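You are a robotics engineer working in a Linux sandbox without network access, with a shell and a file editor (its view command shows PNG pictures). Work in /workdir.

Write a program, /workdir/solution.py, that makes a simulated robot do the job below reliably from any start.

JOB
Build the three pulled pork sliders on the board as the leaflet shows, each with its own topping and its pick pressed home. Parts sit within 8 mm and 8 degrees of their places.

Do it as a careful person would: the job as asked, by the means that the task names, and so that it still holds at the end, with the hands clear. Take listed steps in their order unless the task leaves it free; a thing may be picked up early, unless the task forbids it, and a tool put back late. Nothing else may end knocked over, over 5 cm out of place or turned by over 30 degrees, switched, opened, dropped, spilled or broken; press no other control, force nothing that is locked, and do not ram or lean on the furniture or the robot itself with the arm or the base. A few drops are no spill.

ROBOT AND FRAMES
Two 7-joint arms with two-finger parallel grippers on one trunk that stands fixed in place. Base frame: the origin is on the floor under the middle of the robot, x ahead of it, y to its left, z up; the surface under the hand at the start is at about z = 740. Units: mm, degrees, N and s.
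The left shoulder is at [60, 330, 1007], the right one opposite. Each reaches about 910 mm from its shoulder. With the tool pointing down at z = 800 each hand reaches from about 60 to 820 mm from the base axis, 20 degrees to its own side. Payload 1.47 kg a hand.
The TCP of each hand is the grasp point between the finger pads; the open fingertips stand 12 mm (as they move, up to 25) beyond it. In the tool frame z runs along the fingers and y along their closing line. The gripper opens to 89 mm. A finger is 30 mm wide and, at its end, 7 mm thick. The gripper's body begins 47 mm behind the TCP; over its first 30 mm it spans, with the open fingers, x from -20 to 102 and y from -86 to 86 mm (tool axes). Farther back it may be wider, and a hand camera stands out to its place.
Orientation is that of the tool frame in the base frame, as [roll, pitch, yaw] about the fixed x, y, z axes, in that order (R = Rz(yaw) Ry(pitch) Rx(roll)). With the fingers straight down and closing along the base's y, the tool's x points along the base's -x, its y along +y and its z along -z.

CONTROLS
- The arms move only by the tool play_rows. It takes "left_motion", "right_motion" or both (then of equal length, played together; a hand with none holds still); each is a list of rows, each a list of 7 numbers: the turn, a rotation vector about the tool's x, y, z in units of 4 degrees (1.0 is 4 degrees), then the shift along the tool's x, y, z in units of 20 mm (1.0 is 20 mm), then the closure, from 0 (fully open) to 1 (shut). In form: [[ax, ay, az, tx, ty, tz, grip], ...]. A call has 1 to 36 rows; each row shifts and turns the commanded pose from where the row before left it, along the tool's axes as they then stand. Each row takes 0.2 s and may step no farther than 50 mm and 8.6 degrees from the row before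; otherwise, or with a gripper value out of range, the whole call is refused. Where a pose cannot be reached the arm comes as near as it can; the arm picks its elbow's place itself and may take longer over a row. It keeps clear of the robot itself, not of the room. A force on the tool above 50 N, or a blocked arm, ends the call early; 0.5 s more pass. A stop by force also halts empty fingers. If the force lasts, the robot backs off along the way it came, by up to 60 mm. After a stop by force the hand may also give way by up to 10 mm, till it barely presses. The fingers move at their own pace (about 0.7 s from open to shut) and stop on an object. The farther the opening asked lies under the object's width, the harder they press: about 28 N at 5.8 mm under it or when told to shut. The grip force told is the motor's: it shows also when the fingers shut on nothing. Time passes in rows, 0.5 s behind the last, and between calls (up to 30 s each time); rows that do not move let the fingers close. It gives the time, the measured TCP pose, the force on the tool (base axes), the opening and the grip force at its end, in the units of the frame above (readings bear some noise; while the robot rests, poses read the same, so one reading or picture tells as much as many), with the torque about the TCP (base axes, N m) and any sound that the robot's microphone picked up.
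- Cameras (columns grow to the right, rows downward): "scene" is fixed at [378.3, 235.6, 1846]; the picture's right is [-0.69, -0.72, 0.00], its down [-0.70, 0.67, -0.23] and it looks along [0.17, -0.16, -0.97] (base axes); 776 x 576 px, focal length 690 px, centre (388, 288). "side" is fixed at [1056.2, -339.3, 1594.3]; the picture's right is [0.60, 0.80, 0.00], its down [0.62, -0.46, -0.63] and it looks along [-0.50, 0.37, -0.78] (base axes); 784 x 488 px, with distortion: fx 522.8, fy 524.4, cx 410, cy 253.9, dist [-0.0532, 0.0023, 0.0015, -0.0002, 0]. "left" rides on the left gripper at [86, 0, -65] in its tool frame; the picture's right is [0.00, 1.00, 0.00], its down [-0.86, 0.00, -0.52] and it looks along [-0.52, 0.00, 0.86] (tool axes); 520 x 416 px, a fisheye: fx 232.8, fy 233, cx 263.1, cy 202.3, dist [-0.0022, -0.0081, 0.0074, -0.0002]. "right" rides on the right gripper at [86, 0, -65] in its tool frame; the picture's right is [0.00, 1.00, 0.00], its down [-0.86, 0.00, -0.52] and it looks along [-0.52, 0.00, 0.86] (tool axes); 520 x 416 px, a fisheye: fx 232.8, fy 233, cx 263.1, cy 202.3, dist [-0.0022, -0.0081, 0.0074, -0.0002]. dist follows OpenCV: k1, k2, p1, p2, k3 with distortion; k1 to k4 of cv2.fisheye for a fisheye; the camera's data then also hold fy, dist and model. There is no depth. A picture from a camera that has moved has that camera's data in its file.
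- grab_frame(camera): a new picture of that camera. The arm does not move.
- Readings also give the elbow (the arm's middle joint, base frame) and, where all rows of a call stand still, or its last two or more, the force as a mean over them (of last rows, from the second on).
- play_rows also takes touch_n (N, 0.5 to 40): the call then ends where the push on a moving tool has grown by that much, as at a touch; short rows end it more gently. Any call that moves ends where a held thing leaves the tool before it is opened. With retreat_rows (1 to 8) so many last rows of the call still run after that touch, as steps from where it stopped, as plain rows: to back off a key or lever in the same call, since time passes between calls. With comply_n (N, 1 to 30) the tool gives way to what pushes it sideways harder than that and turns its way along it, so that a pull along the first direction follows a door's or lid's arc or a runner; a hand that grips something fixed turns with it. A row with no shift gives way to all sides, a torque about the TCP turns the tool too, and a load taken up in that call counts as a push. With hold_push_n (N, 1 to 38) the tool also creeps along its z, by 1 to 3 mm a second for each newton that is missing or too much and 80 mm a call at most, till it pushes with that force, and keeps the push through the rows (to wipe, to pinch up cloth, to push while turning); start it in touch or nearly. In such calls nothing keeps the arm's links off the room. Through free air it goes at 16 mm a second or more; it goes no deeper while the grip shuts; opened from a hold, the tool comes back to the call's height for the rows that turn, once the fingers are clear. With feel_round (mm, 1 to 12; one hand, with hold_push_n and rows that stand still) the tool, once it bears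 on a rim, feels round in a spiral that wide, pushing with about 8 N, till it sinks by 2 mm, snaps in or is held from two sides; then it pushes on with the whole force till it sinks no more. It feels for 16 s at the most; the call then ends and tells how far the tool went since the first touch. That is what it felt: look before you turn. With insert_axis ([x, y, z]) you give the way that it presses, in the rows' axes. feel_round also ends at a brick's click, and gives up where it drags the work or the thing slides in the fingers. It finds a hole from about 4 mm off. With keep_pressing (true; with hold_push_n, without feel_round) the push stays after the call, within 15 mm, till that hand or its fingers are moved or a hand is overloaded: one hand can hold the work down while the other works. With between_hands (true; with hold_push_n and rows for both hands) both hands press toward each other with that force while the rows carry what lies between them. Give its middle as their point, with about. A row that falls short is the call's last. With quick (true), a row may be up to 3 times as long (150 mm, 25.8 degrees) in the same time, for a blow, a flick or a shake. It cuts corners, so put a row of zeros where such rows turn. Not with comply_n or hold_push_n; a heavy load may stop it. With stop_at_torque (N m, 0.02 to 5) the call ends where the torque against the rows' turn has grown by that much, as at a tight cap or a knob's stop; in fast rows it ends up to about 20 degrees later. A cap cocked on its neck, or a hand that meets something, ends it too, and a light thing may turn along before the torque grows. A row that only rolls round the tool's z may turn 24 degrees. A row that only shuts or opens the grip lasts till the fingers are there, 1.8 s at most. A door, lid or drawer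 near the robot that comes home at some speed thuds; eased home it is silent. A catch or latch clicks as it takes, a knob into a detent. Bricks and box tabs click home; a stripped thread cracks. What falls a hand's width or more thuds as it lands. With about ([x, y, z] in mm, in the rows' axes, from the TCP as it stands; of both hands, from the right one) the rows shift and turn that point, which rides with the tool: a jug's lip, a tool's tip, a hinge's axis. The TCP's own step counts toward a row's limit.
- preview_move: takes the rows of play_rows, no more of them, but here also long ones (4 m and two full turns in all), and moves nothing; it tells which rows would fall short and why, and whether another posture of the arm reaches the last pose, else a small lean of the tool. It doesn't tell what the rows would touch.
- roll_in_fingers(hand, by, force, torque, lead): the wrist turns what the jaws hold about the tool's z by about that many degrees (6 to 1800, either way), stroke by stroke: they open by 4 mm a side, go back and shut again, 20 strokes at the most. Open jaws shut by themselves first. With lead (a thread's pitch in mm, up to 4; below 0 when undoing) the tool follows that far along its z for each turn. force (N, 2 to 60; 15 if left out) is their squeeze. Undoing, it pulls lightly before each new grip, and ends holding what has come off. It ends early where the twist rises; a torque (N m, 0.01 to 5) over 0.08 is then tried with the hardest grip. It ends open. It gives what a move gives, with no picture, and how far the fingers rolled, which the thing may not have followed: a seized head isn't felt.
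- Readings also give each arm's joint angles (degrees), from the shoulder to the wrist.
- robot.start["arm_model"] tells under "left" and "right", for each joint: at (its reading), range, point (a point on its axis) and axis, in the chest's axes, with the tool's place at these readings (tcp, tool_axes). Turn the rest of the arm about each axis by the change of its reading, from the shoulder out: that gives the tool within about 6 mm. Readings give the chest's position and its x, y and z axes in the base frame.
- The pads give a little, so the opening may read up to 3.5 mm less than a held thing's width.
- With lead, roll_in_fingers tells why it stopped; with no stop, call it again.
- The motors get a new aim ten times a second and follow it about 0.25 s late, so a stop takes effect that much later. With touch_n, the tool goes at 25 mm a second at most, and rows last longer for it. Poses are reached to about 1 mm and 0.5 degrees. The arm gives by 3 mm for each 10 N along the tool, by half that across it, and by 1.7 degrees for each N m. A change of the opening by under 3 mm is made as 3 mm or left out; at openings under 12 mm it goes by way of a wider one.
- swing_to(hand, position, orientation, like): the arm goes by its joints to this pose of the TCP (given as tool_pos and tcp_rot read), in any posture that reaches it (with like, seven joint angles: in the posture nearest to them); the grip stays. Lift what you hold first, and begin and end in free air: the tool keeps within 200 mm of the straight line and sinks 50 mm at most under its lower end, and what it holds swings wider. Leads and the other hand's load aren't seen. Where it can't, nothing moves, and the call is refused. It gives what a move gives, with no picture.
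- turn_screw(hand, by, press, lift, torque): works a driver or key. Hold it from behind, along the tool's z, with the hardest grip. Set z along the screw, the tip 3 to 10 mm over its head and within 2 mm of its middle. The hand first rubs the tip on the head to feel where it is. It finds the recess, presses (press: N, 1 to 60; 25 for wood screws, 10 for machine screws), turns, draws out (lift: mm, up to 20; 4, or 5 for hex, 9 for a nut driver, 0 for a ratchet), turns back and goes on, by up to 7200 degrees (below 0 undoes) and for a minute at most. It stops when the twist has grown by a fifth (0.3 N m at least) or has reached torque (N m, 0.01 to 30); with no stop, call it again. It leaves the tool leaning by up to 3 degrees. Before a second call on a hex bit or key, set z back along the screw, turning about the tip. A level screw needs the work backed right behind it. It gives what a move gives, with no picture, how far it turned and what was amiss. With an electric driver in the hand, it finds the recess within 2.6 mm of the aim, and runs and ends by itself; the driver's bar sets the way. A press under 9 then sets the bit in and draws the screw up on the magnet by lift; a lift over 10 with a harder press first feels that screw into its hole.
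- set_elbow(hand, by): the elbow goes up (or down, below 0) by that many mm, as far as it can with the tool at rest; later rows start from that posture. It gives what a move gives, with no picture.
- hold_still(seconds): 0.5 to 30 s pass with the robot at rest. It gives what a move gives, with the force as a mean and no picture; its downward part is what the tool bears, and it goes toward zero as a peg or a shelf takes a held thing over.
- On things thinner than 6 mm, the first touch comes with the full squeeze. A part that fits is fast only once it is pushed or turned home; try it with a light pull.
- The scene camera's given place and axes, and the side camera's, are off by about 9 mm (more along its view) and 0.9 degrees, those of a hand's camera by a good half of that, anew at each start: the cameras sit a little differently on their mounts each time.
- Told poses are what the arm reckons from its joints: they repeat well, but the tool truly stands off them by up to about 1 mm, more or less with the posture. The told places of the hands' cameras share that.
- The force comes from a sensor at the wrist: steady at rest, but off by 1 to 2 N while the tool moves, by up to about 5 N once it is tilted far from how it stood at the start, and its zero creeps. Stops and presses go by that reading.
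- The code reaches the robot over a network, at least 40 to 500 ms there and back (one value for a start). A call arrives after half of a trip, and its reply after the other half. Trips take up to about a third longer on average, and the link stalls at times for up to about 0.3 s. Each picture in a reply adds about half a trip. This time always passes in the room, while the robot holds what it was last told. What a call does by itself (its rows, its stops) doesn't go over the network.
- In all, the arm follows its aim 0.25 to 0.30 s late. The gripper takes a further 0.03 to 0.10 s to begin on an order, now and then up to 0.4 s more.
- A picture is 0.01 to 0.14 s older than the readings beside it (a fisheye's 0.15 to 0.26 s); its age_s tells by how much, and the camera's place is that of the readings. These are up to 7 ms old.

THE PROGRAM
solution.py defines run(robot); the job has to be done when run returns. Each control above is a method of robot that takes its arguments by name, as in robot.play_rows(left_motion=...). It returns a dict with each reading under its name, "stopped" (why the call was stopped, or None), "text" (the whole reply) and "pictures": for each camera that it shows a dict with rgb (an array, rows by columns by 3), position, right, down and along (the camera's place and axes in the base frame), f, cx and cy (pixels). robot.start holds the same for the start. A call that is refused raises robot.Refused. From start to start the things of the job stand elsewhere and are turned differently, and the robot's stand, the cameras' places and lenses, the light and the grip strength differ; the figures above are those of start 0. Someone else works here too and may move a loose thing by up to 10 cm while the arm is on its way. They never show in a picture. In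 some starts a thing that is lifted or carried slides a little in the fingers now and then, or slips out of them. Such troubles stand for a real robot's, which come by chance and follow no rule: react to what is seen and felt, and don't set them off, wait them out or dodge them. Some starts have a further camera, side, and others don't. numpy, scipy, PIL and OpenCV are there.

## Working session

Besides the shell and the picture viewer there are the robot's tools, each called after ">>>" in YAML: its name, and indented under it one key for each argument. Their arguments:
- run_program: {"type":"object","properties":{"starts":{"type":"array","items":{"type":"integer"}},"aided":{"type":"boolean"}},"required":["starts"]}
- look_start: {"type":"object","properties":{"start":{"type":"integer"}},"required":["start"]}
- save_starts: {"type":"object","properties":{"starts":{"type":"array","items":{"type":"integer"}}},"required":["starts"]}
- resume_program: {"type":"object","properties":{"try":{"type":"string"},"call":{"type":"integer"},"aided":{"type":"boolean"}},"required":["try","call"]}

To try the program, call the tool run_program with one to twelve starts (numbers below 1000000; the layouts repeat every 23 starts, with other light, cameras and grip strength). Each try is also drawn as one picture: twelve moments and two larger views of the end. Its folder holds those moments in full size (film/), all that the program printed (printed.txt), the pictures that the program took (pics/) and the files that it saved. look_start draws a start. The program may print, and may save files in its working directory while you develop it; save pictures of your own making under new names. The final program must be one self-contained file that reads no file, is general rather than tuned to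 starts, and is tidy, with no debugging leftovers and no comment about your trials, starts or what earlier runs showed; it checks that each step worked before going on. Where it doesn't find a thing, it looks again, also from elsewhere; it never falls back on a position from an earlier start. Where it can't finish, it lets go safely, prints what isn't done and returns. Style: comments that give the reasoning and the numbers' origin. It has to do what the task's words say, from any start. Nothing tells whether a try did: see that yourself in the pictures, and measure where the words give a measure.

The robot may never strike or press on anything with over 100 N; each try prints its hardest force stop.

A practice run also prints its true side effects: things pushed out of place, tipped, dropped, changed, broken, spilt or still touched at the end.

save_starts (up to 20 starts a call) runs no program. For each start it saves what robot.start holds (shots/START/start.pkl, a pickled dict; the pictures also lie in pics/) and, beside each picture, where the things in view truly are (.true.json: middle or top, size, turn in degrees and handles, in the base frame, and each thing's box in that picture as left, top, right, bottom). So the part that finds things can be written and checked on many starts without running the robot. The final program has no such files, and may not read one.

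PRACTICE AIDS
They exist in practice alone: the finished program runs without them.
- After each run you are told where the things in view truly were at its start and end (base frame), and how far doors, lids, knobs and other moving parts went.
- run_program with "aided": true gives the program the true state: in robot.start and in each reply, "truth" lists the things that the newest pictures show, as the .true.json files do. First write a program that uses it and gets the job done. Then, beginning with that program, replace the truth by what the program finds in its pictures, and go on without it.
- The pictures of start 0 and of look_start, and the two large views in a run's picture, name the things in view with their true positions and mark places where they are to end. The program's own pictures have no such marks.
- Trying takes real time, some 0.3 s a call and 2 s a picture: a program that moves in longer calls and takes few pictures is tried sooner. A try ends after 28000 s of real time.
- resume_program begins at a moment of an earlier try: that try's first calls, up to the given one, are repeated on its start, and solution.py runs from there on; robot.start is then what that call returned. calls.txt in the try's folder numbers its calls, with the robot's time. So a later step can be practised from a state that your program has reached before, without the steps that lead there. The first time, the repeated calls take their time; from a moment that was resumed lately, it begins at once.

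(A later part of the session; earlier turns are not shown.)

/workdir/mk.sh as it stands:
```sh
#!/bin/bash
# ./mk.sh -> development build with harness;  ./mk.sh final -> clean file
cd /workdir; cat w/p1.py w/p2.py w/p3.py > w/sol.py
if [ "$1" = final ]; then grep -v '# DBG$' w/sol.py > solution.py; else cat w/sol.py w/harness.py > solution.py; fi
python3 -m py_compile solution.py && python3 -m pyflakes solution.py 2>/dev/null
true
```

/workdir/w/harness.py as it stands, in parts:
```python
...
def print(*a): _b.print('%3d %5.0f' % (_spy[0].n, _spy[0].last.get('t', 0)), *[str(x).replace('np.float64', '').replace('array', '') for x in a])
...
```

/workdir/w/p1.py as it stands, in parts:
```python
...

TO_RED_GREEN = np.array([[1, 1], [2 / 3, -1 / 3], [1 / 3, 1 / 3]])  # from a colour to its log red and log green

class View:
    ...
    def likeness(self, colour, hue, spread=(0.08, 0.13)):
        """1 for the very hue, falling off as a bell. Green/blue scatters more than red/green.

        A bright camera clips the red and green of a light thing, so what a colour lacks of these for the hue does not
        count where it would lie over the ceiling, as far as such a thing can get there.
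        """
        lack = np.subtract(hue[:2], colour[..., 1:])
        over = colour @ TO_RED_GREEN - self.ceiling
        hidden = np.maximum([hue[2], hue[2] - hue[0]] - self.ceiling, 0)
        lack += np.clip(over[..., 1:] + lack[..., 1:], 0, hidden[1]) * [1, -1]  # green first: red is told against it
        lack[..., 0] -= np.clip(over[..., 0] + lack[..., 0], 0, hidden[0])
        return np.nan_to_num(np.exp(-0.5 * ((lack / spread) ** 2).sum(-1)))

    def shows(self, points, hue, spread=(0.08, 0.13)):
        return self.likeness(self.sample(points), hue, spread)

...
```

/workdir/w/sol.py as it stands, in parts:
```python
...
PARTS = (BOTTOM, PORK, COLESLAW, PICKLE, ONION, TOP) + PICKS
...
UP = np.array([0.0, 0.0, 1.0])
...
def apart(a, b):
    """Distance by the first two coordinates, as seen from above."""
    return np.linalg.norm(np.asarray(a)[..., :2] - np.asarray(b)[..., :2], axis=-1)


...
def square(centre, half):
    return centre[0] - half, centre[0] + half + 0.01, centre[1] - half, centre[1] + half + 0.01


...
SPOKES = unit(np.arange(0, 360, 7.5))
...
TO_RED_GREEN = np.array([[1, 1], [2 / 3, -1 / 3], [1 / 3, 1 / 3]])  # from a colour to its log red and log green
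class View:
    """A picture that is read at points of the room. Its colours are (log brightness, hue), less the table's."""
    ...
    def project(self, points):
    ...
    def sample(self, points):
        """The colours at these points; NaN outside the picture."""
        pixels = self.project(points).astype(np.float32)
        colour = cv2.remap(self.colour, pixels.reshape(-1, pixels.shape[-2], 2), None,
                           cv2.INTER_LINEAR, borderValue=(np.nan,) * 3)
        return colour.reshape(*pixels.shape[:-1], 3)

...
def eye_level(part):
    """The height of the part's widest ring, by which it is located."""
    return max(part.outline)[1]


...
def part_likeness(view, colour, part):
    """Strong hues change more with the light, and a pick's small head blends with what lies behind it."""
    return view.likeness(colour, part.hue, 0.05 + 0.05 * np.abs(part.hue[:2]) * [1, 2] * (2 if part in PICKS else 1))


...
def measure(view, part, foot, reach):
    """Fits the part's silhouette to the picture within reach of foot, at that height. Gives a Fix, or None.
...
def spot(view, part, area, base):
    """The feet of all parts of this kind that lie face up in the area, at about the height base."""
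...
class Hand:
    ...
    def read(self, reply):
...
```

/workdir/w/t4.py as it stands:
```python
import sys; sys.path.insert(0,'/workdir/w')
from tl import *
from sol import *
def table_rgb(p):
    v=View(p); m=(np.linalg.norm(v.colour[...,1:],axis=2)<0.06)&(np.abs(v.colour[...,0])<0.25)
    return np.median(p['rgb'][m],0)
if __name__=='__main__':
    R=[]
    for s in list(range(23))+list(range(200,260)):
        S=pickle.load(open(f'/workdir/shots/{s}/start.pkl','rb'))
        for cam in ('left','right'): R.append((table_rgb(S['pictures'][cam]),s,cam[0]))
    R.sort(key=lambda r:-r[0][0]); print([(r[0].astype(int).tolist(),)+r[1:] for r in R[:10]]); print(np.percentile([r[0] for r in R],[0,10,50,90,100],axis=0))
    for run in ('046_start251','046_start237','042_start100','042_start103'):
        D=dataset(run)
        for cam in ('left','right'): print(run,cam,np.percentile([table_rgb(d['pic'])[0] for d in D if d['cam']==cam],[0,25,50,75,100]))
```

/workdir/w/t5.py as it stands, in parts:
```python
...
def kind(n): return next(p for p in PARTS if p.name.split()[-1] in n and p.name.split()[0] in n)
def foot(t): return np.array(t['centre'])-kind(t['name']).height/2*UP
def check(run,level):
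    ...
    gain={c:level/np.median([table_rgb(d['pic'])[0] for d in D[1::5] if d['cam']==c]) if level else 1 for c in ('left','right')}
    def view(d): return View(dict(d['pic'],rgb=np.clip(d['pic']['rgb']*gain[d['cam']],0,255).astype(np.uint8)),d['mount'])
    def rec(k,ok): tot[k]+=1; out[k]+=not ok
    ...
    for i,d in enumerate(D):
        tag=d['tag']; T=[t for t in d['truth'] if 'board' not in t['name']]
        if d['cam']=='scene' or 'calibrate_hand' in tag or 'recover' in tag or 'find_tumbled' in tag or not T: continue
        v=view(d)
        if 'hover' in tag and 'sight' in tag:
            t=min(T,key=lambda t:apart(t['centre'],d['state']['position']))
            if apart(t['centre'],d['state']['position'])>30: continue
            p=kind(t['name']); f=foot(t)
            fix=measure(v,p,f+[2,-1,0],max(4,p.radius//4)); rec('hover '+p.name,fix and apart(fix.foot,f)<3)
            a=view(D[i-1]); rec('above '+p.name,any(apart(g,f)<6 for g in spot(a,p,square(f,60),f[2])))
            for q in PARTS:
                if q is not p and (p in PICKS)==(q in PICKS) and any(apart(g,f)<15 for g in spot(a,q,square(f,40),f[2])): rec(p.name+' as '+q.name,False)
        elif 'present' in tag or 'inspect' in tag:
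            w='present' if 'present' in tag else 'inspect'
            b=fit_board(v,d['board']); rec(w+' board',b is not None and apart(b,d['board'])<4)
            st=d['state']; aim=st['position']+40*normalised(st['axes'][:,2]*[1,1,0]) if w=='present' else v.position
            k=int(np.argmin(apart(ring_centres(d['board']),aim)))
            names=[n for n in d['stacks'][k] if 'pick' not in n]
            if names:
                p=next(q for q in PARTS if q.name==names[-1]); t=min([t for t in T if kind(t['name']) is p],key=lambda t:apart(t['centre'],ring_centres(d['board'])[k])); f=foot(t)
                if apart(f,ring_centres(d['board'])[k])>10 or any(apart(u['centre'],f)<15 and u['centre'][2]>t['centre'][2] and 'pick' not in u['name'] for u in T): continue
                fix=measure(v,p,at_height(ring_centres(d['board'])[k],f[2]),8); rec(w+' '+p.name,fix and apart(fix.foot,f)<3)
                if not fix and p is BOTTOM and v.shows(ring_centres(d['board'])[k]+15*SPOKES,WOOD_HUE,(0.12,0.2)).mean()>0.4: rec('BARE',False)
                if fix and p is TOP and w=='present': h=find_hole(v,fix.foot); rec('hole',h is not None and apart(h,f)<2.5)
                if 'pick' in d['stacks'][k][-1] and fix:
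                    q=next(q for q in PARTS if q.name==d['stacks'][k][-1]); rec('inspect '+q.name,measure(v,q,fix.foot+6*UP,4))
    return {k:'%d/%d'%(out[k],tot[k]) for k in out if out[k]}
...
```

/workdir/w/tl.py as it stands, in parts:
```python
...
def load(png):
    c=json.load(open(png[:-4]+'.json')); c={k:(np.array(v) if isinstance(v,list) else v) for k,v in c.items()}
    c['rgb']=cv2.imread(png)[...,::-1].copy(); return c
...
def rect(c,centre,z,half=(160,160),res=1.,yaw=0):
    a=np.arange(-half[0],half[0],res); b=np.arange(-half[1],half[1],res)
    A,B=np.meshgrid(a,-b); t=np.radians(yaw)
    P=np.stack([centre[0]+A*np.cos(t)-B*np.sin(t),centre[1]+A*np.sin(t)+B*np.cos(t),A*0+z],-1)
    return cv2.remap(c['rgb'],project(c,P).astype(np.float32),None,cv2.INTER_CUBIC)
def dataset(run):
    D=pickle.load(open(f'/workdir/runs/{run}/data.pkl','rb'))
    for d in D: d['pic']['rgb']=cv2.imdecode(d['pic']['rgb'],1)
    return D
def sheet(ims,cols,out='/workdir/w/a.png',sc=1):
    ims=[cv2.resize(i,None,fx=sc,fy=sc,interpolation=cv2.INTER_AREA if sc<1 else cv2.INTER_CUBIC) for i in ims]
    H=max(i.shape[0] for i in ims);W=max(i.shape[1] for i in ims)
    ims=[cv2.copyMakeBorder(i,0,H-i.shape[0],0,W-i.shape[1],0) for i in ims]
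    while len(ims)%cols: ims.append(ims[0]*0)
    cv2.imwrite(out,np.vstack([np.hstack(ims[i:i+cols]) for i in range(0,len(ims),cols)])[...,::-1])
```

```bash
cd /workdir && sed -i "s/names=\[n for n in d\['stacks'\]\[k\] if 'pick' not in n\]/names=[n for n in d['stacks'][k] if ' pick' not in n]/; s/if 'pick' in d\['stacks'\]\[k\]\[-1\] and fix/if ' pick' in d['stacks'][k][-1] and fix/; s/and 'pick' not in u\['name'\]/and ' pick' not in u['name']/" w/t5.py && cat > w/t16.py <<'E'
# t16.py RUN LEVEL WORD : colours of that part in all pictures where it is on top
import sys; sys.path.insert(0,'/workdir/w')
from tl import *
import sol
from sol import *
from t4 import table_rgb
from t5 import kind
np.set_printoptions(precision=2)
D=dataset(sys.argv[1]); level=int(sys.argv[2])
gain={c:level/np.median([table_rgb(d['pic'])[0] for d in D[1::5] if d['cam']==c]) if level else 1 for c in ('left','right')}
print(gain)
ims=[]
for i,d in enumerate(D):
    if d['cam']=='scene' or 'calibrate_hand' in d['tag']: continue
    rgbs=np.clip(d['pic']['rgb']*gain[d['cam']],0,255).astype(np.uint8)
    v=View(dict(d['pic'],rgb=rgbs),d['mount'])
    for t in d['truth']:
        if sys.argv[3] not in t['name']: continue
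        p=kind(t['name'])
        f=np.array(t['centre'])-p.height/2*UP
        if apart(f,v.position)>45 or any(apart(u['centre'],f)<15 and u['centre'][2]>t['centre'][2] and ' pick' not in u['name'] for u in d['truth']): continue
        pts=f+eye_level(p)*UP+np.linspace(0.25,0.7,10)[:,None,None]*p.radius*SPOKES
        c=v.sample(pts).reshape(-1,3); m=np.nanmedian(c,0)
        px=v.project(pts).reshape(-1,2).astype(int)
        try: rgb=np.median(rgbs[px[:,1],px[:,0]],0)
        except IndexError: continue
        fix=measure(v,p,f+[1,1,0],8)
        print(i,d['cam'][0],d['tag'][1][:5],d['tag'][2][:5],'col',m,'rgb',rgb,'ceil',v.ceiling,'RG',m@TO_RED_GREEN,np.array([part_likeness(v,m,q) for q in PARTS[:6]]),fix and ((fix.foot-f)[:2].round(1),round(fix.swell,1),round(fix.support,2)))
        ims.append(rect(dict(d['pic'],rgb=rgbs),f,f[2]+p.height,(50,50),0.5))
sheet(ims[:20],5)
E
python3 w/t16.py 046_start251 125 bottom; python3 w/t16.py 042_start105 0 bottom;  python3 w/t16.py 042_start105 0 pork
```

```text
{'left': np.float64(1.2019230769230769), 'right': np.float64(0.8680555555555556)}
13 l look_ sight col [0.18 0.37 0.56] rgb [229. 185. 120.] ceil [0.72 0.56] RG [0.62 0.24] [1.   0.06 0.03 0.   0.   0.04] (array([-0.5, -0.6]), np.float64(1.0), np.float64(0.94))
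14 l hover sight col [-0.17  0.4   0.57] rgb [163. 127.  81.] ceil [0.73 0.56] RG [ 0.29 -0.11] [0.9  0.09 0.01 0.   0.   0.01] (array([ 0.5, -0.7]), np.float64(0.6), np.float64(1.0))
15 l prese seat col [-0.79  0.4   0.6 ] rgb [88. 70. 42.] ceil [0.67 0.51] RG [-0.32 -0.72] [0.78 0.05 0.   0.   0.   0.01] (array([ 0. , -0.4]), np.float64(-2.0), np.float64(0.92))
16 l look_ look_ col [0.33 0.37 0.54] rgb [237. 192. 126.] ceil [0.82 0.66] RG [0.75 0.38] [1.   0.07 0.04 0.   0.   0.02] (array([ 1. , -0.6]), np.float64(-0.7), np.float64(1.0))
17 l look_ sight col [0.15 0.38 0.57] rgb [225. 181. 116.] ceil [0.71 0.54] RG [0.59 0.21] [0.97 0.06 0.02 0.   0.   0.04] (array([-0.4, -0. ]), np.float64(0.9), np.float64(1.0))
18 l hover sight col [-0.21  0.41  0.59] rgb [146. 112.  70.] ceil [0.81 0.64] RG [ 0.26 -0.15] [0.79 0.08 0.   0.   0.   0.01] (array([ 0.2, -0.1]), np.float64(0.5), np.float64(1.0))
19 l prese seat col [-0.89  0.41  0.61] rgb [85.5 64.  38. ] ceil [0.65 0.49] RG [-0.41 -0.82] [0.74 0.05 0.   0.   0.   0.02] (array([-0.2, -1.1]), np.float64(-2.5), np.float64(0.71))
20 l look_ look_ col [0.27 0.35 0.55] rgb [255. 211. 134.] ceil [0.69 0.53] RG [0.68 0.33] [0.99 0.03 0.07 0.32 0.   0.07] (array([ 0.3, -0.6]), np.float64(-0.8), np.float64(1.0))
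21 l look_ sight col [0.19 0.36 0.54] rgb [234. 191. 127.] ceil [0.7  0.53] RG [0.61 0.25] [0.99 0.06 0.05 0.02 0.   0.03] (array([ 0.3, -0.1]), np.float64(0.9), np.float64(1.0))
23 l look_ sight col [0.21 0.37 0.55] rgb [204. 165. 109.] ceil [0.85 0.69] RG [0.63 0.27] [1.   0.06 0.04 0.   0.   0.  ] (array([0.1, 0.5]), np.float64(0.8), np.float64(1.0))
24 l hover sight col [0.05 0.37 0.55] rgb [183. 149.  98.] ceil [0.79 0.63] RG [0.48 0.11] [1.   0.07 0.03 0.   0.   0.  ] (array([0.8, 0.5]), np.float64(0.5), np.float64(1.0))
25 l prese seat col [-0.79  0.39  0.57] rgb [82. 66. 40.] ceil [0.73 0.57] RG [-0.34 -0.73] [0.95 0.07 0.01 0.   0.   0.01] (array([-0.5, -0.6]), np.float64(-2.0), np.float64(0.9))
26 l look_ find_ col [0.18 0.36 0.54] rgb [242. 198. 132.] ceil [0.65 0.49] RG [0.6  0.24] [0.98 0.06 0.06 0.09 0.   0.05] (array([-0.2, -0.1]), np.float64(0.9), np.float64(1.0))
30 l look_ find_ col [0.19 0.36 0.54] rgb [211. 173. 114.] ceil [0.8  0.63] RG [0.62 0.25] [0.99 0.06 0.04 0.   0.   0.01] (array([-0.3, -0. ]), np.float64(0.9), np.float64(1.0))
31 l hover recov col [-0.15  0.38  0.55] rgb [158. 126.  82.] ceil [0.75 0.58] RG [ 0.29 -0.09] [0.98 0.1  0.02 0.   0.   0.  ] (array([ 0.5, -0.2]), np.float64(0.6), np.float64(1.0))
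32 l look_ sight col [0.18 0.36 0.54] rgb [234. 192. 128.] ceil [0.68 0.52] RG [0.6  0.24] [0.99 0.06 0.05 0.02 0.   0.04] (array([-0.3, -0. ]), np.float64(0.8), np.float64(1.0))
33 l hover sight col [-0.12  0.38  0.55] rgb [167. 133.  88.] ceil [0.72 0.56] RG [ 0.32 -0.07] [0.99 0.09 0.02 0.   0.   0.  ] (array([ 1. , -0.6]), np.float64(0.5), np.float64(1.0))
34 l prese seat col [-0.83  0.39  0.57] rgb [82. 66. 42.] ceil [0.69 0.53] RG [-0.38 -0.77] [0.94 0.07 0.01 0.   0.   0.01] (array([-0.6,  0.1]), np.float64(-2.1), np.float64(0.83))
35 l look_ look_ col [0.27 0.24 0.51] rgb [255. 233. 158.] ceil [0.6  0.44] RG [0.6  0.36] [0.94 0.   0.66 0.54 0.   0.03] (array([ 0.1, -0.9]), np.float64(-0.8), np.float64(1.0))
38 r prese seat col [0.32 0.16 0.46] rgb [221. 221. 159.] ceil [0.72 0.56] RG [0.58 0.42] [0.08 0.   0.5  0.01 0.   0.  ] None
39 r look_ look_ col [0.29 0.2  0.52] rgb [221. 212. 142.] ceil [0.74 0.58] RG [0.6 0.4] [0.11 0.   0.55 0.06 0.   0.  ] None
40 r prese seat col [0.27 0.16 0.4 ] rgb [221. 221. 168.] ceil [0.66 0.5 ] RG [0.51 0.35] [0.05 0.   0.49 0.   0.   0.  ] None
44 r prese seat col [0.27 0.16 0.34] rgb [221. 221. 180.] ceil [0.63 0.47] RG [0.48 0.33] [0.05 0.   0.31 0.   0.   0.  ] None
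45 r look_ look_ col [0.28 0.16 0.48] rgb [221. 221. 156.] ceil [0.68 0.52] RG [0.54 0.38] [0.1  0.   0.46 0.01 0.   0.  ] None
46 r prese seat col [0.33 0.16 0.43] rgb [221. 221. 164.] ceil [0.72 0.56] RG [0.58 0.42] [0.06 0.   0.52 0.   0.   0.  ] None
50 r prese seat col [0.36 0.16 0.43] rgb [221. 221. 164.] ceil [0.75 0.59] RG [0.61 0.45] [0.06 0.   0.51 0.   0.   0.  ] None
51 r look_ look_ col [0.35 0.16 0.46] rgb [221. 221. 158.] ceil [0.75 0.59] RG [0.61 0.45] [0.09 0.   0.5  0.01 0.   0.  ] None
52 r prese seat col [0.33 0.16 0.37] rgb [221. 221. 173.] ceil [0.7  0.54] RG [0.56 0.4 ] [0.05 0.   0.42 0.   0.   0.  ] None
{'left': 1, 'right': 1}
13 l look_ sight col [0.21 0.37 0.56] rgb [152. 122.  76.] ceil [1.15 0.99] RG [0.65 0.28] [0.99 0.06 0.03 0.   0.   0.  ] (array([-0.4, -0.6]), np.float64(0.9), np.float64(1.0))
14 l hover sight col [-0.35  0.4   0.58] rgb [97.  74.5 45. ] ceil [1.04 0.88] RG [ 0.11 -0.3 ] [0.87 0.08 0.01 0.   0.   0.01] (array([ 0. , -1.4]), np.float64(0.7), np.float64(1.0))
15 l prese seat col [-0.78  0.4   0.6 ] rgb [68. 52. 30.] ceil [0.95 0.79] RG [-0.31 -0.71] [0.79 0.05 0.   0.   0.   0.01] (array([-1.5, -1.1]), np.float64(-2.0), np.float64(0.9))
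16 l look_ look_ col [0.24 0.37 0.54] rgb [182.  147.   94.5] ceil [0.99 0.83] RG [0.67 0.3 ] [1.   0.07 0.04 0.   0.   0.  ] (array([-0.1, -0.8]), np.float64(-0.8), np.float64(1.0))
17 l look_ sight col [0.19 0.38 0.57] rgb [159. 127.  79.] ceil [1.09 0.93] RG [0.63 0.26] [0.97 0.05 0.02 0.   0.   0.  ] (array([-0.4, -0.3]), np.float64(1.0), np.float64(1.0))
20 l look_ sight col [0.24 0.36 0.54] rgb [154. 126.  82.] ceil [1.15 0.99] RG [0.66 0.3 ] [0.99 0.06 0.05 0.   0.   0.  ] (array([-1.1, -1.1]), np.float64(0.9), np.float64(1.0))
21 l hover sight col [-0.17  0.39  0.56] rgb [110.  86.  54.] ceil [1.08 0.92] RG [ 0.28 -0.11] [0.95 0.1  0.01 0.   0.   0.  ] (array([-0. , -1.4]), np.float64(0.7), np.float64(1.0))
22 l prese seat col [-0.8   0.39  0.58] rgb [61. 48. 28.] ceil [1.01 0.85] RG [-0.34 -0.73] [0.91 0.06 0.01 0.   0.   0.01] (array([-0.9, -1.2]), np.float64(-2.3), np.float64(0.81))
23 l look_ look_ col [0.25 0.35 0.53] rgb [180. 146.  95.] ceil [1.   0.84] RG [0.66 0.31] [0.95 0.06 0.08 0.   0.   0.  ] (array([-0.1, -0.8]), np.float64(-0.8), np.float64(1.0))
24 l look_ sight col [0.19 0.37 0.57] rgb [176. 140.  87.] ceil [0.99 0.83] RG [0.62 0.25] [0.98 0.05 0.02 0.   0.   0.  ] (array([-0.5, -0.1]), np.float64(0.9), np.float64(1.0))
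25 l hover sight col [-0.34  0.41  0.59] rgb [100.   76.5  46. ] ceil [1.02 0.86] RG [ 0.13 -0.28] [0.8  0.07 0.   0.   0.   0.01] (array([-0.1, -0.5]), np.float64(0.7), np.float64(1.0))
27 l look_ look_ col [0.28 0.37 0.56] rgb [187.  148.   91.5] ceil [1.03 0.88] RG [0.71 0.34] [1.   0.06 0.03 0.   0.   0.  ] (array([-0.9, -0.3]), np.float64(-0.6), np.float64(1.0))
30 r prese seat col [0.45 0.22 0.48] rgb [255. 234. 156.] ceil [0.76 0.62] RG [0.76 0.53] [0.78 0.   0.89 0.03 0.   0.  ] (array([ 1.2, -2.4]), np.float64(-0.6), np.float64(1.0))
31 r look_ look_ col [0.5  0.35 0.53] rgb [227. 182. 114.] ceil [1.02 0.89] RG [0.91 0.56] [0.97 0.06 0.07 0.   0.   0.  ] (array([ 1.3, -2.3]), np.float64(-0.8), np.float64(1.0))
32 r prese seat col [0.47 0.3  0.48] rgb [243. 206. 136.] ceil [0.88 0.74] RG [0.82 0.53] [0.61 0.01 0.49 0.01 0.   0.  ] (array([ 1. , -2.9]), np.float64(-0.6), np.float64(1.0))
36 r prese seat col [0.49 0.27 0.47] rgb [255. 222. 148.] ceil [0.83 0.69] RG [0.83 0.56] [0.74 0.01 0.74 0.01 0.   0.  ] (array([ 1.4, -2.7]), np.float64(-0.5), np.float64(1.0))
37 r look_ look_ col [0.49 0.31 0.5 ] rgb [254. 212. 138.] ceil [0.87 0.73] RG [0.87 0.55] [0.87 0.03 0.3  0.01 0.   0.  ] (array([ 0.8, -2.3]), np.float64(-0.6), np.float64(1.0))
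38 r prese seat col [0.48 0.25 0.47] rgb [255.  227.  152.5] ceil [0.8  0.67] RG [0.8  0.55] [0.73 0.   0.89 0.01 0.   0.  ] (array([ 1.3, -2.6]), np.float64(-0.6), np.float64(1.0))
42 r prese seat col [0.49 0.33 0.51] rgb [244. 199. 127.] ceil [0.93 0.8 ] RG [0.88 0.55] [0.77 0.03 0.2  0.01 0.   0.  ] (array([ 0.4, -1.8]), np.float64(-0.5), np.float64(0.98))
{'left': 1, 'right': 1}
28 r look_ sight col [-0.2   0.52  0.43] rgb [129.   85.5  60. ] ceil [0.96 0.82] RG [ 0.29 -0.23] [0.04 0.98 0.   0.   0.   0.01] (array([-0.8, -2.7]), np.float64(-0.0), np.float64(1.0))
29 r hover sight col [-0.66  0.51  0.43] rgb [93.5 63.  43. ] ceil [0.79 0.65] RG [-0.17 -0.69] [0.06 0.99 0.   0.   0.   0.  ] (array([ 0. , -2.8]), np.float64(0.3), np.float64(0.92))
30 r prese seat col [-1.19  0.5   0.43] rgb [57.5 36.  24. ] ceil [0.76 0.62] RG [-0.71 -1.21] [0.07 1.   0.   0.   0.   0.  ] (array([ 2. , -2.5]), np.float64(-0.4), np.float64(0.81))
31 r look_ look_ col [-1.06  0.51  0.43] rgb [46. 29. 19.] ceil [1.02 0.89] RG [-0.58 -1.09] [0.06 1.   0.   0.   0.   0.  ] (array([ 0.9, -2.1]), np.float64(-0.3), np.float64(0.75))
32 r prese seat col [-1.22  0.52  0.44] rgb [49. 31. 20.] ceil [0.88 0.74] RG [-0.73 -1.25] [0.05 0.98 0.   0.   0.   0.01] (array([ 1.8, -2.5]), np.float64(-0.6), np.float64(0.71))
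33 r look_ look_ col [-0.    0.51  0.42] rgb [152. 104.  73.] ceil [0.99 0.85] RG [ 0.47 -0.03] [0.06 1.   0.   0.   0.   0.  ] (array([-0.3, -1. ]), np.float64(-0.3), np.float64(0.77))
34 r look_ sight col [-0.26  0.53  0.43] rgb [118.  79.  55.] ceil [0.97 0.83] RG [ 0.24 -0.29] [0.04 0.97 0.   0.   0.   0.01] (array([-1. , -2.2]), np.float64(0.1), np.float64(1.0))
35 r hover sight col [-0.6   0.5   0.42] rgb [91. 60. 42.] ceil [0.91 0.77] RG [-0.12 -0.62] [0.08 0.99 0.   0.   0.   0.  ] (array([ 0. , -2.3]), np.float64(0.3), np.float64(0.94))
36 r prese seat col [-1.07  0.5   0.42] rgb [60.5 37.  24.5] ceil [0.83 0.69] RG [-0.59 -1.09] [0.07 1.   0.   0.   0.   0.  ] (array([ 1.3, -1. ]), np.float64(-0.7), np.float64(0.79))
37 r look_ look_ col [-0.98  0.5   0.43] rgb [60.5 39.  26. ] ceil [0.87 0.73] RG [-0.5  -1.01] [0.07 0.99 0.   0.   0.   0.  ] (array([ 1.2, -1.9]), np.float64(-0.1), np.float64(0.83))
38 r prese seat col [-1.03  0.51  0.43] rgb [61.  39.  26.5] ceil [0.8  0.67] RG [-0.55 -1.05] [0.07 1.   0.   0.   0.   0.  ] (array([ 1.4, -1.8]), np.float64(-0.5), np.float64(0.9))
39 r look_ look_ col [0.   0.5  0.41] rgb [173. 119.  85.] ceil [0.86 0.72] RG [ 0.47 -0.03] [0.07 0.98 0.   0.   0.   0.  ] (array([ 1.1, -2.3]), np.float64(-0.1), np.float64(0.73))
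40 r look_ sight col [-0.24  0.53  0.43] rgb [137.   92.5  65. ] ceil [0.87 0.73] RG [ 0.26 -0.27] [0.03 0.96 0.   0.   0.   0.01] (array([-1.6, -1.9]), np.float64(0.1), np.float64(1.0))
41 r hover sight col [-0.53  0.5   0.41] rgb [103.  70.  49.] ceil [0.82 0.68] RG [-0.06 -0.56] [0.07 0.98 0.   0.   0.   0.  ] (array([-0.9, -2.4]), np.float64(0.2), np.float64(0.94))
42 r prese seat col [-0.92  0.51  0.43] rgb [62.5 38.  24. ] ceil [0.93 0.8 ] RG [-0.44 -0.95] [0.08 0.99 0.   0.   0.   0.  ] (array([ 2. , -1.7]), np.float64(-0.3), np.float64(0.77))
43 r look_ look_ col [0.04 0.49 0.41] rgb [160.  111.5  79. ] ceil [0.96 0.82] RG [0.5  0.01] [0.09 0.95 0.   0.   0.   0.  ] (array([ 1. , -1.1]), np.float64(0.1), np.float64(0.81))
44 l look_ sight col [-0.36  0.51  0.42] rgb [109.  74.  54.] ceil [0.97 0.81] RG [ 0.12 -0.39] [0.05 1.   0.   0.   0.   0.  ] (array([-0. , -0.2]), np.float64(-0.3), np.float64(0.79))
47 r prese seat col [0.05 0.49 0.42] rgb [195. 135.  95.] ceil [0.79 0.66] RG [0.52 0.03] [0.09 0.97 0.   0.   0.   0.  ] (array([ 0.5, -3.4]), np.float64(-0.0), np.float64(0.73))
51 r prese seat col [0.07 0.48 0.42] rgb [179. 124.  88.] ceil [0.87 0.74] RG [0.53 0.05] [0.11 0.95 0.   0.   0.   0.  ] (array([ 0.6, -3.4]), np.float64(-0.5), np.float64(0.81))
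55 r prese seat col [0.06 0.49 0.42] rgb [174.  119.5  84. ] ceil [0.92 0.79] RG [0.53 0.04] [0.1  0.96 0.   0.   0.   0.  ] (array([ 1.4, -2.9]), np.float64(0.1), np.float64(0.75))
```

```bash
cd /workdir && for a in "042_start101 125" "042_start101 150" "046_start212 150" "046_start251 0"; do python3 w/t16.py $a onion | sed 's/np.float64//g'; cp w/a.png "w/m_${a// /_}_o.png"; python3 w/t16.py $a coleslaw | sed 's/np.float64//g'; cp w/a.png "w/m_${a// /_}_c.png"; done; python3 - <<'E'
import cv2,glob,numpy as np
ims=[cv2.imread(f)[:200] for f in sorted(glob.glob('/workdir/w/m_0*'))]
print(sorted(glob.glob('/workdir/w/m_0*')))
cv2.imwrite('/workdir/w/a.png',cv2.resize(np.vstack([np.hstack(ims[i:i+2]) for i in range(0,8,2)]),None,fx=0.7,fy=0.7,interpolation=cv2.INTER_AREA))
E
rm w/m_0*
```

```text
{'left': (1.5060240963855422), 'right': (1.5923566878980893)}
45 r look_ sight col [0.38 0.24 0.17] rgb [255. 255. 255.] ceil [0.59 0.35] RG [0.59 0.35] [0.62 0.   1.   0.01 0.3  0.  ] None
46 r hover sight col [0.28 0.36 0.1 ] rgb [235. 207. 224.] ceil [0.62 0.38] RG [0.55 0.2 ] [0.09 0.   0.13 0.   0.97 0.  ] (array([-0.1,  0.3]), (-0.3), (1.0))
47 r prese seat col [-0.12  0.36  0.09] rgb [159. 138. 151.] ceil [0.61 0.38] RG [ 0.15 -0.21] [0.   0.   0.   0.   0.97 0.  ] (array([0.6, 0.3]), (-0.8), (0.98))
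48 r look_ look_ col [0.42 0.29 0.13] rgb [255. 248. 255.] ceil [0.65 0.41] RG [0.66 0.37] [0.15 0.   0.89 0.   0.69 0.  ] (array([1.9, 0.4]), (-0.7), (0.83))
59 l prese seat col [0.47 0.25 0.11] rgb [255. 255. 255.] ceil [0.69 0.51] RG [0.67 0.42] [0.01 0.   0.61 0.   0.83 0.  ] (array([0.1, 0.7]), (0.1), (1.0))
{'left': (1.5060240963855422), 'right': (1.5923566878980893)}
37 r look_ sight col [0.38 0.24 0.32] rgb [255. 255. 221.] ceil [0.65 0.4 ] RG [0.65 0.4 ] [1.   0.   1.   0.08 0.   0.  ] (array([-0.6, -0.1]), (1.5), (0.48))
38 r hover sight col [0.17 0.24 0.45] rgb [219. 218. 160.] ceil [0.63 0.39] RG [0.49 0.24] [0.11 0.   0.96 0.03 0.   0.  ] (array([0.5, 0.1]), (-0.0), (0.98))
39 r prese seat col [-0.22  0.24  0.44] rgb [141. 141. 105.] ceil [0.67 0.43] RG [ 0.09 -0.15] [0.1  0.   0.97 0.01 0.   0.  ] (array([ 1. , -0.3]), (-0.6), (0.94))
40 r look_ look_ col [0.39 0.24 0.36] rgb [255. 255. 211.] ceil [0.67 0.43] RG [0.67 0.43] [1.   0.   1.   0.11 0.   0.  ] (array([ 1.1, -0.1]), (0.5), (0.96))
51 l prese seat col [0.42 0.18 0.37] rgb [255. 255. 203.] ceil [0.67 0.49] RG [0.66 0.48] [0.92 0.   1.   0.04 0.   0.  ] (array([-0.3, -0. ]), (0.1), (1.0))
{'left': (1.8072289156626506), 'right': (1.910828025477707)}
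45 r look_ sight col [0.2  0.24 0.16] rgb [255. 255. 255.] ceil [0.42 0.17] RG [0.42 0.17] [1.   0.01 1.   0.24 0.37 0.  ] None
46 r hover sight col [0.21 0.28 0.13] rgb [255. 248. 255.] ceil [0.44 0.2 ] RG [0.44 0.16] [0.92 0.   0.9  0.09 0.72 0.  ] (array([-0.6, -0. ]), (-2.7), (0.46))
47 r prese seat col [-0.12  0.36  0.08] rgb [191. 166. 181.] ceil [0.44 0.2 ] RG [ 0.15 -0.22] [0. 0. 0. 0. 1. 0.] (array([0.6, 0.3]), (-0.8), (0.98))
48 r look_ look_ col [0.26 0.24 0.17] rgb [255. 255. 255.] ceil [0.48 0.24] RG [0.48 0.24] [1.   0.   1.   0.11 0.29 0.  ] None
59 l prese seat col [0.32 0.22 0.13] rgb [255. 255. 255.] ceil [0.51 0.33] RG [0.51 0.29] [0.5  0.   0.91 0.01 0.7  0.  ] (array([0.1, 0.7]), (0.1), (1.0))
{'left': (1.8072289156626506), 'right': (1.910828025477707)}
37 r look_ sight col [0.25 0.24 0.18] rgb [255. 255. 255.] ceil [0.47 0.23] RG [0.47 0.23] [1.   0.01 1.   0.14 0.26 0.  ] None
38 r hover sight col [0.15 0.24 0.41] rgb [255. 255. 192.] ceil [0.45 0.21] RG [0.44 0.2 ] [0.98 0.26 0.99 0.97 0.   0.04] (array([0.7, 0.4]), (-0.2), (0.79))
39 r prese seat col [-0.22  0.24  0.44] rgb [170. 170. 126.] ceil [0.49 0.25] RG [ 0.09 -0.15] [0.11 0.   0.96 0.01 0.   0.  ] (array([ 1. , -0.3]), (-0.6), (0.94))
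40 r look_ look_ col [0.27 0.24 0.19] rgb [255. 255. 254.] ceil [0.49 0.25] RG [0.49 0.25] [1.   0.   1.   0.12 0.15 0.  ] (array([0.7, 0.1]), (0.8), (1.0))
51 l prese seat col [0.3  0.18 0.22] rgb [255. 255. 243.] ceil [0.49 0.31] RG [0.49 0.31] [1.   0.   1.   0.08 0.05 0.  ] (array([-0.3, -0.1]), (0.1), (1.0))
{'left': (2.255639097744361), 'right': (1.9230769230769231)}
37 r look_ sight col [0.29 0.24 0.18] rgb [255. 255. 255.] ceil [0.52 0.29] RG [0.52 0.27] [0.96 0.   0.98 0.05 0.24 0.  ] None
38 r hover sight col [0.25 0.34 0.11] rgb [255. 225. 248.] ceil [0.56 0.34] RG [0.52 0.17] [0.22 0.   0.16 0.   0.84 0.  ] (array([-0. , -0.3]), (-0.4), (1.0))
39 r prese seat col [-0.24  0.38  0.09] rgb [155. 136. 150.] ceil [0.53 0.3 ] RG [ 0.04 -0.34] [0.   0.   0.   0.   0.95 0.  ] (array([ 0.7, -0.1]), (-0.9), (1.0))
40 r look_ look_ col [0.25 0.25 0.17] rgb [255. 255. 255.] ceil [0.47 0.25] RG [0.47 0.22] [0.98 0.01 0.97 0.1  0.26 0.  ] None
51 l prese seat col [0.32 0.28 0.2 ] rgb [255. 255. 255.] ceil [0.57 0.3 ] RG [0.57 0.29] [0.99 0.   1.   0.07 0.12 0.  ] None
{'left': (2.255639097744361), 'right': (1.9230769230769231)}
45 r look_ sight col [0.28 0.23 0.25] rgb [255. 255. 244.] ceil [0.52 0.29] RG [0.52 0.29] [1.   0.01 1.   0.16 0.01 0.  ] None
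46 r hover sight col [0.18 0.23 0.42] rgb [255. 253. 194.] ceil [0.5  0.27] RG [0.47 0.25] [0.91 0.06 0.99 0.81 0.   0.02] (array([1.5, 0. ]), (-0.2), (0.81))
47 r prese seat col [-0.38  0.25  0.46] rgb [132. 128.  96.] ceil [0.58 0.36] RG [-0.06 -0.31] [0.14 0.   0.91 0.01 0.   0.  ] (array([ 1.5, -0.2]), (-0.6), (0.96))
48 r look_ look_ col [0.27 0.22 0.28] rgb [255. 255. 238.] ceil [0.51 0.29] RG [0.51 0.29] [1.   0.01 1.   0.24 0.   0.  ] (array([ 0.6, -0.4]), (0.3), (1.0))
59 l prese seat col [0.21 0.27 0.17] rgb [255. 255. 255.] ceil [0.45 0.18] RG [0.45 0.18] [1.   0.01 1.   0.26 0.28 0.  ] (array([-0.4,  0.3]), (0.5), (1.0))
{'left': 1, 'right': 1}
56 r look_ sight col [0.34 0.22 0.09] rgb [255. 243. 255.] ceil [0.53 0.37] RG [0.51 0.29] [0.15 0.   0.66 0.   0.94 0.  ] (array([0.9, 1. ]), (-1.2), (0.94))
59 r look_ sight col [0.34 0.23 0.08] rgb [255. 238. 254.] ceil [0.55 0.39] RG [0.53 0.29] [0.08 0.   0.51 0.   0.92 0.  ] (array([0.6, 1.3]), (-0.9), (0.88))
64 r look_ sight col [0.39 0.31 0.06] rgb [255. 214. 231.] ceil [0.66 0.49] RG [0.62 0.31] [0.   0.   0.11 0.   0.82 0.  ] (array([ 0.4, -0. ]), (0.1), (1.0))
65 r hover sight col [0.02 0.36 0.07] rgb [179.  146.5 155. ] ceil [0.62 0.46] RG [ 0.28 -0.08] [0.   0.   0.   0.   0.99 0.  ] (array([ 0.1, -0.6]), (-0.3), (1.0))
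66 r prese seat col [-0.54  0.35  0.08] rgb [111.  93.  96.] ceil [0.53 0.37] RG [-0.28 -0.63] [0.   0.   0.   0.   0.99 0.  ] (array([ 0.3, -0.7]), (-1.1), (0.96))
67 r look_ look_ col [0.39 0.25 0.08] rgb [255.  229.  245.5] ceil [0.6  0.44] RG [0.58 0.33] [0.02 0.   0.43 0.   0.94 0.  ] (array([-0.5, -0.5]), (0.3), (1.0))
78 l prese seat col [0.52 0.34 0.07] rgb [242.  207.5 217. ] ceil [0.84 0.68] RG [0.77 0.43] [0.   0.   0.01 0.   0.93 0.  ] (array([-0.6, -0.3]), (0.1), (1.0))
{'left': 1, 'right': 1}
72 r look_ sight col [0.27 0.18 0.41] rgb [255. 250. 189.] ceil [0.54 0.37] RG [0.52 0.35] [0.95 0.   0.96 0.39 0.   0.  ] (array([0.3, 0.3]), (-0.3), (0.98))
73 r hover sight col [-0.08  0.23  0.43] rgb [203. 186. 136.] ceil [0.45 0.29] RG [ 0.21 -0.02] [0.06 0.01 1.   0.02 0.   0.  ] (array([ 0.5, -0.4]), (0.0), (1.0))
74 r prese seat col [-0.54  0.23  0.4 ] rgb [112.5 105.   79. ] ceil [0.55 0.39] RG [-0.26 -0.48] [0.04 0.   0.96 0.   0.   0.  ] (array([ 0.6, -0.2]), (-0.8), (0.92))
75 r look_ look_ col [0.39 0.16 0.31] rgb [255. 255. 214.] ceil [0.6  0.44] RG [0.6  0.44] [0.9  0.   1.   0.04 0.   0.  ] (array([-0.5, -0.5]), (0.3), (0.98))
86 l prese seat col [0.42 0.22 0.4 ] rgb [215. 202. 151.] ceil [0.87 0.71] RG [0.7  0.48] [0.04 0.   0.95 0.   0.   0.  ] (array([-0.8, -0.8]), (0.1), (0.98))
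['/workdir/w/m_042_start101_125_c.png', '/workdir/w/m_042_start101_125_o.png', '/workdir/w/m_042_start101_150_c.png', '/workdir/w/m_042_start101_150_o.png', '/workdir/w/m_046_start212_150_c.png', '/workdir/w/m_046_start212_150_o.png', '/workdir/w/m_046_start251_0_c.png', '/workdir/w/m_046_start251_0_o.png']
```

View /workdir/w/a.png

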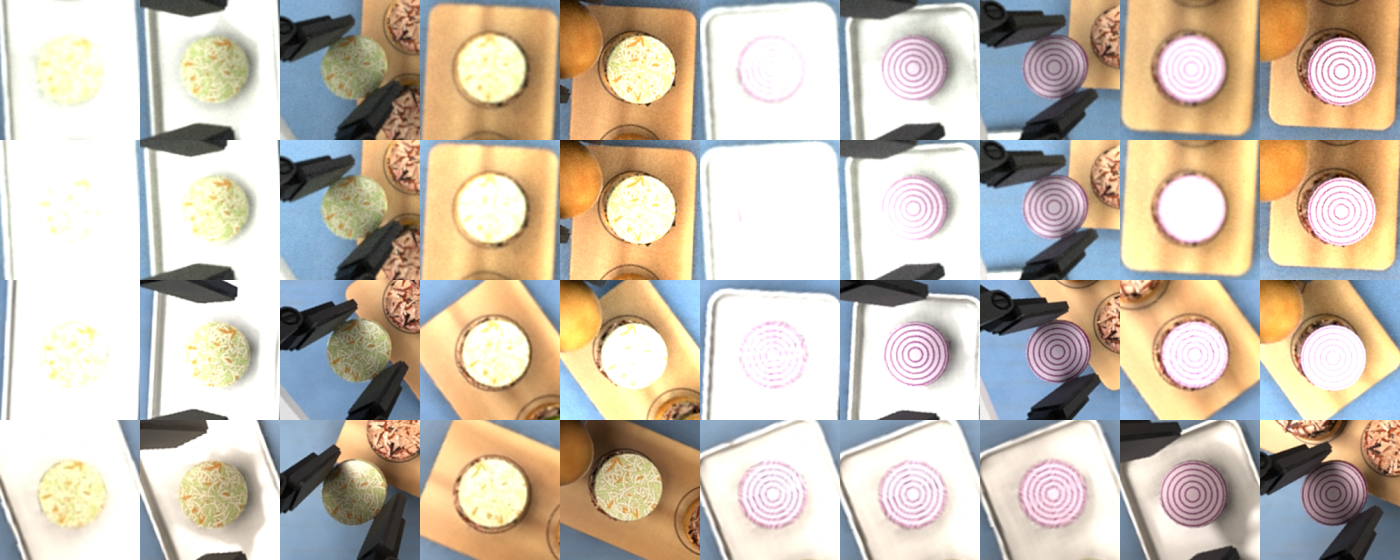

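```bash
cd /workdir && python3 - <<'E'
s=open('w/p1.py').read()
old=s[s.index("        A bright camera clips the red"):s.index("    def shows(")]
new='''        A bright camera clips a light thing, so what a colour lacks of blue, green or red for the hue does not count
        where it would lie over the ceiling, as far as such a thing can get there.
        """
        lack = np.subtract(hue[:2], colour[..., 1:])
        red, green, blue = np.moveaxis(colour @ TO_RGB - self.ceiling, -1, 0)
        hidden = np.maximum(hue[2] - np.cumsum([0, *hue[:2]]) - self.ceiling, 0)
        lack[..., 1] += np.clip(blue - lack[..., 1], 0, hidden[2])
        lack += np.multiply.outer(np.clip(green + lack[..., 1], 0, hidden[1]), [1, -1])
        lack[..., 0] -= np.clip(red + lack[..., 0], 0, hidden[0])
        return np.nan_to_num(np.exp(-0.5 * ((lack / spread) ** 2).sum(-1)))

'''
s=s.replace(old,new)
s=s.replace("TO_RED_GREEN = np.array([[1, 1], [2 / 3, -1 / 3], [1 / 3, 1 / 3]])  # from a colour to its log red and log green","TO_RGB = np.array([[3, 3, 3], [2, -1, -1], [1, 1, -2]]) / 3  # from a colour back to its log red, green and blue")
s=s.replace("TO_RED_GREEN","TO_RGB")
open('w/p1.py','w').write(s)
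E
sed -i 's/TO_RED_GREEN/TO_RGB/' w/t16.py; sed -i "s/if level else 1 for c in/if level else 1 for c in/; s/^    def view(d)/    gain={c:max(g,1) for c,g in gain.items()}\n    def view(d)/; s/apart(fix.foot,f)<3)/apart(fix.foot,f)<4)/g" w/t5.py
./mk.sh; python3 w/t5.py 0,125,150 042_start105 046_start251 046_start237 046_start212 > w/o1.txt 2>&1 & python3 w/t5.py 0,125,150 042_start100 042_start101 046_start221 046_start239 > w/o2.txt 2>&1; wait; cat w/o1.txt w/o2.txt
```

```text
042_start105 0 {}
042_start105 125 {'coleslaw as bun bottom': '1/1', 'onion as coleslaw': '1/1'}
042_start105 150 {'above onion': '1/1'}
046_start251 0 {'coleslaw as bun bottom': '1/1'}
046_start251 125 {'coleslaw as bun bottom': '1/1'}
046_start251 150 {'bun bottom as pickle': '1/1', 'coleslaw as bun bottom': '1/1'}
046_start237 0 {'hover bun bottom': '1/4', 'above bun bottom': '1/4'}
046_start237 125 {'hover bun bottom': '1/4', 'above bun bottom': '1/4', 'coleslaw as bun bottom': '1/1'}
046_start237 150 {'hover bun bottom': '1/4', 'above bun bottom': '1/4', 'above coleslaw': '1/1', 'above onion': '1/1'}
046_start212 0 {}
046_start212 125 {'onion as coleslaw': '1/1', 'coleslaw as bun bottom': '1/1'}
046_start212 150 {'bun bottom as coleslaw': '3/3', 'above onion': '1/1', 'above coleslaw': '1/1'}
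042_start100 0 {}
042_start100 125 {}
042_start100 150 {'onion as coleslaw': '1/1'}
042_start101 0 {}
042_start101 125 {'above coleslaw': '1/1', 'above onion': '1/1'}
042_start101 150 {'bun bottom as coleslaw': '2/2', 'above coleslaw': '1/1', 'hover onion': '1/1', 'above onion': '1/1'}
046_start221 0 {'above bun bottom': '1/4'}
046_start221 125 {'above bun bottom': '1/4'}
046_start221 150 {'above bun bottom': '1/4', 'bun bottom as coleslaw': '1/1', 'bun bottom as pickle': '1/1', 'above coleslaw': '1/1', 'onion as coleslaw': '1/1'}
046_start239 0 {}
046_start239 125 {}
046_start239 150 {'coleslaw as bun bottom': '1/1', 'above onion': '1/2', 'onion as coleslaw': '1/1'}
```

```bash
cd /workdir && cat > w/t17.py <<'E'
# gain at which a pale topping is no longer spotted from above
import sys,os; sys.path.insert(0,'/workdir/w')
from tl import *
import sol
from sol import *
from t5 import kind,foot
seen={}
for f in sorted(glob.glob('/workdir/runs/*/data.pkl'))[::-1]:
    run=f.split('/')[-2]; st=int(run.split('start')[1])
    if st in seen: continue
    try: D=pickle.load(open(f,'rb'))
    except Exception: continue
    res=[]
    for i,d in enumerate(D):
        if not isinstance(d,dict) or 'tag' not in d or not d.get('truth') or not('hover' in d['tag'] and 'sight' in d['tag']): continue
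        t=min(d['truth'],key=lambda t:apart(t['centre'],d['state']['position']))
        if not('onion' in t['name'] or 'coleslaw' in t['name']) or abs(foot(t)[2]-744)>2: continue
        a=D[i-1]; rgb=cv2.imdecode(a['pic']['rgb'],1); p=kind(t['name']); ft=foot(t)
        for g in np.arange(1,3,0.1):
            v=View(dict(a['pic'],rgb=np.clip(rgb*g,0,255).astype(np.uint8)),a['mount'])
            if not any(apart(q,ft)<6 for q in spot(v,p,square(ft,50),744)): break
        res.append(round(g,1))
    if res: seen[st]=min(res)
print(sorted((float(g),s) for s,g in seen.items()))
E
python3 w/t17.py
```

```text
[(1.0, 25), (1.2, 251), (1.3, 31), (1.4, 17), (1.4, 33), (1.4, 103), (1.4, 237), (1.5, 7), (1.5, 12), (1.5, 21), (1.5, 24), (1.5, 28), (1.5, 32), (1.5, 101), (1.5, 102), (1.5, 105), (1.6, 0), (1.6, 2), (1.6, 22), (1.6, 23), (1.6, 30), (1.6, 104), (1.6, 218), (1.6, 221), (1.7, 29), (1.7, 35), (1.7, 100), (1.7, 234), (1.8, 34), (1.8, 212), (1.8, 239), (1.9, 26), (2.0, 27)]
```

```bash
cd /workdir && grep -n -E "onion|coleslaw|Setback" runs/036_start25/printed.txt | cut -c1-150 | head -20
```

```text
46:137   209   found onion [ 548.8 -161.1  743.5] on 744.0 miss 0.2 swell -0.4 support 1.00
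48:141   215    ~ held onion slice [618.0, -13.0, 809.0] tilt 1 pic 39
51:148   224    ~ AT onion slice [672.0, 17.0, 797.0] tilt 0 pic 40
52:148   224   inspect 2 onion [ 0.7 -0.2] swell 0.3 support 1.00
61:171   264    ~ AT coleslaw portion [542.0, -176.0, 749.0] tilt 0 pic 46
62:179   272   found coleslaw [ 540.9 -175.1  740. ] on 744.0 miss 0.0 swell 0.1 support 1.00
64:183   281    ~ held coleslaw portion [592.0, 206.0, 810.0] tilt 0 pic 50
67:190   290    ~ AT coleslaw portion [651.0, 193.0, 797.0] tilt 0 pic 51
68:190   290   inspect 0 coleslaw [-0.3  0.6] swell 0.4 support 1.00
```

```bash
cd /workdir && cat w/ok.py slipmk.sh sl.sh ev.sh; cat w/slip.py
```

```text
# usage: ok.py RUN  -> summary of setbacks of each try
import sys,glob,re
for f in sorted(glob.glob(f'/workdir/runs/{sys.argv[1]}_*/printed.txt')):
    L=[l.rstrip() for l in open(f)]
    print(f.split('/')[3],[re.sub(r'\s+',' ',l)[:90] for l in L if re.search('Setback|Stopped|again|built|Error|parked',l)])
#!/bin/bash
cd /workdir; ./mk.sh; cat w/slip.py >> solution.py; echo "$1" >> solution.py
#!/bin/bash
for d in runs/$1*; do echo "== $d"; grep -v 'heard: snap' $d/printed.txt | awk '/INJECT/{k=1} /inspect/{k=0} k || /Setback|Stopped|Error|!!|doubt/' | grep -E '!!|INJECT|Setback|again|Stopped|doubt|Error|~ AT|tumbled|laying' | awk '/INJECT/{j=1} /slipped/ && j{j=0; next} {print}' | sed 's/ out of the fingers//; s/\.0//g' | tr -s ' ' | cut -c1-100 | awk '{ $2=""; print }' | head -${2:-200}; done
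#!/bin/bash
for d in runs/$1_*; do echo "== $d"; grep -v 'heard: snap' $d/printed.txt | grep -E '>>|!!|Setback|again|Stopped|Not done|doubt|Error|tilt ([3-9]|[1-9][0-9]+) ' | cut -c1-150 | head -${2:-14}; done

# ---- development only: let parts fall on the way to the board
import random as _random
_rng = _random.Random(); _done = set(); _present = Job.present; _play = Hand.play; _arm = []
def _present2(self, hand, index):
    part = hand.load.part; key = (part.name, index)
    if not _done: _rng.seed(int(self.board[0] * 1000) + SEED); _done.add(0)
    if key not in _done and part in KINDS and _rng.random() < CHANCE: _arm.append(_rng.uniform(*SPAN))
    _done.add(key)
    return _present(self, hand, index)
def _play2(self, steps, **options):
    if not _arm: return _play(self, steps, **options)
    steps = list(steps); cut = max(2, int(_arm.pop() * (len(steps) - 1)))
    rows = [[*map(float, s), 1 - (self.asked_gap + (14 if i >= cut else 0)) / FULL_GAP] for i, s in enumerate(steps[:cut + 2])]
    print('INJECT', self.load.part.name, cut, len(steps))
    self.read(self.robot.play_rows(**{self.side + '_motion': rows}))
    self.set_gap(self.asked_gap)
Job.present = _present2; Hand.play = _play2
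```

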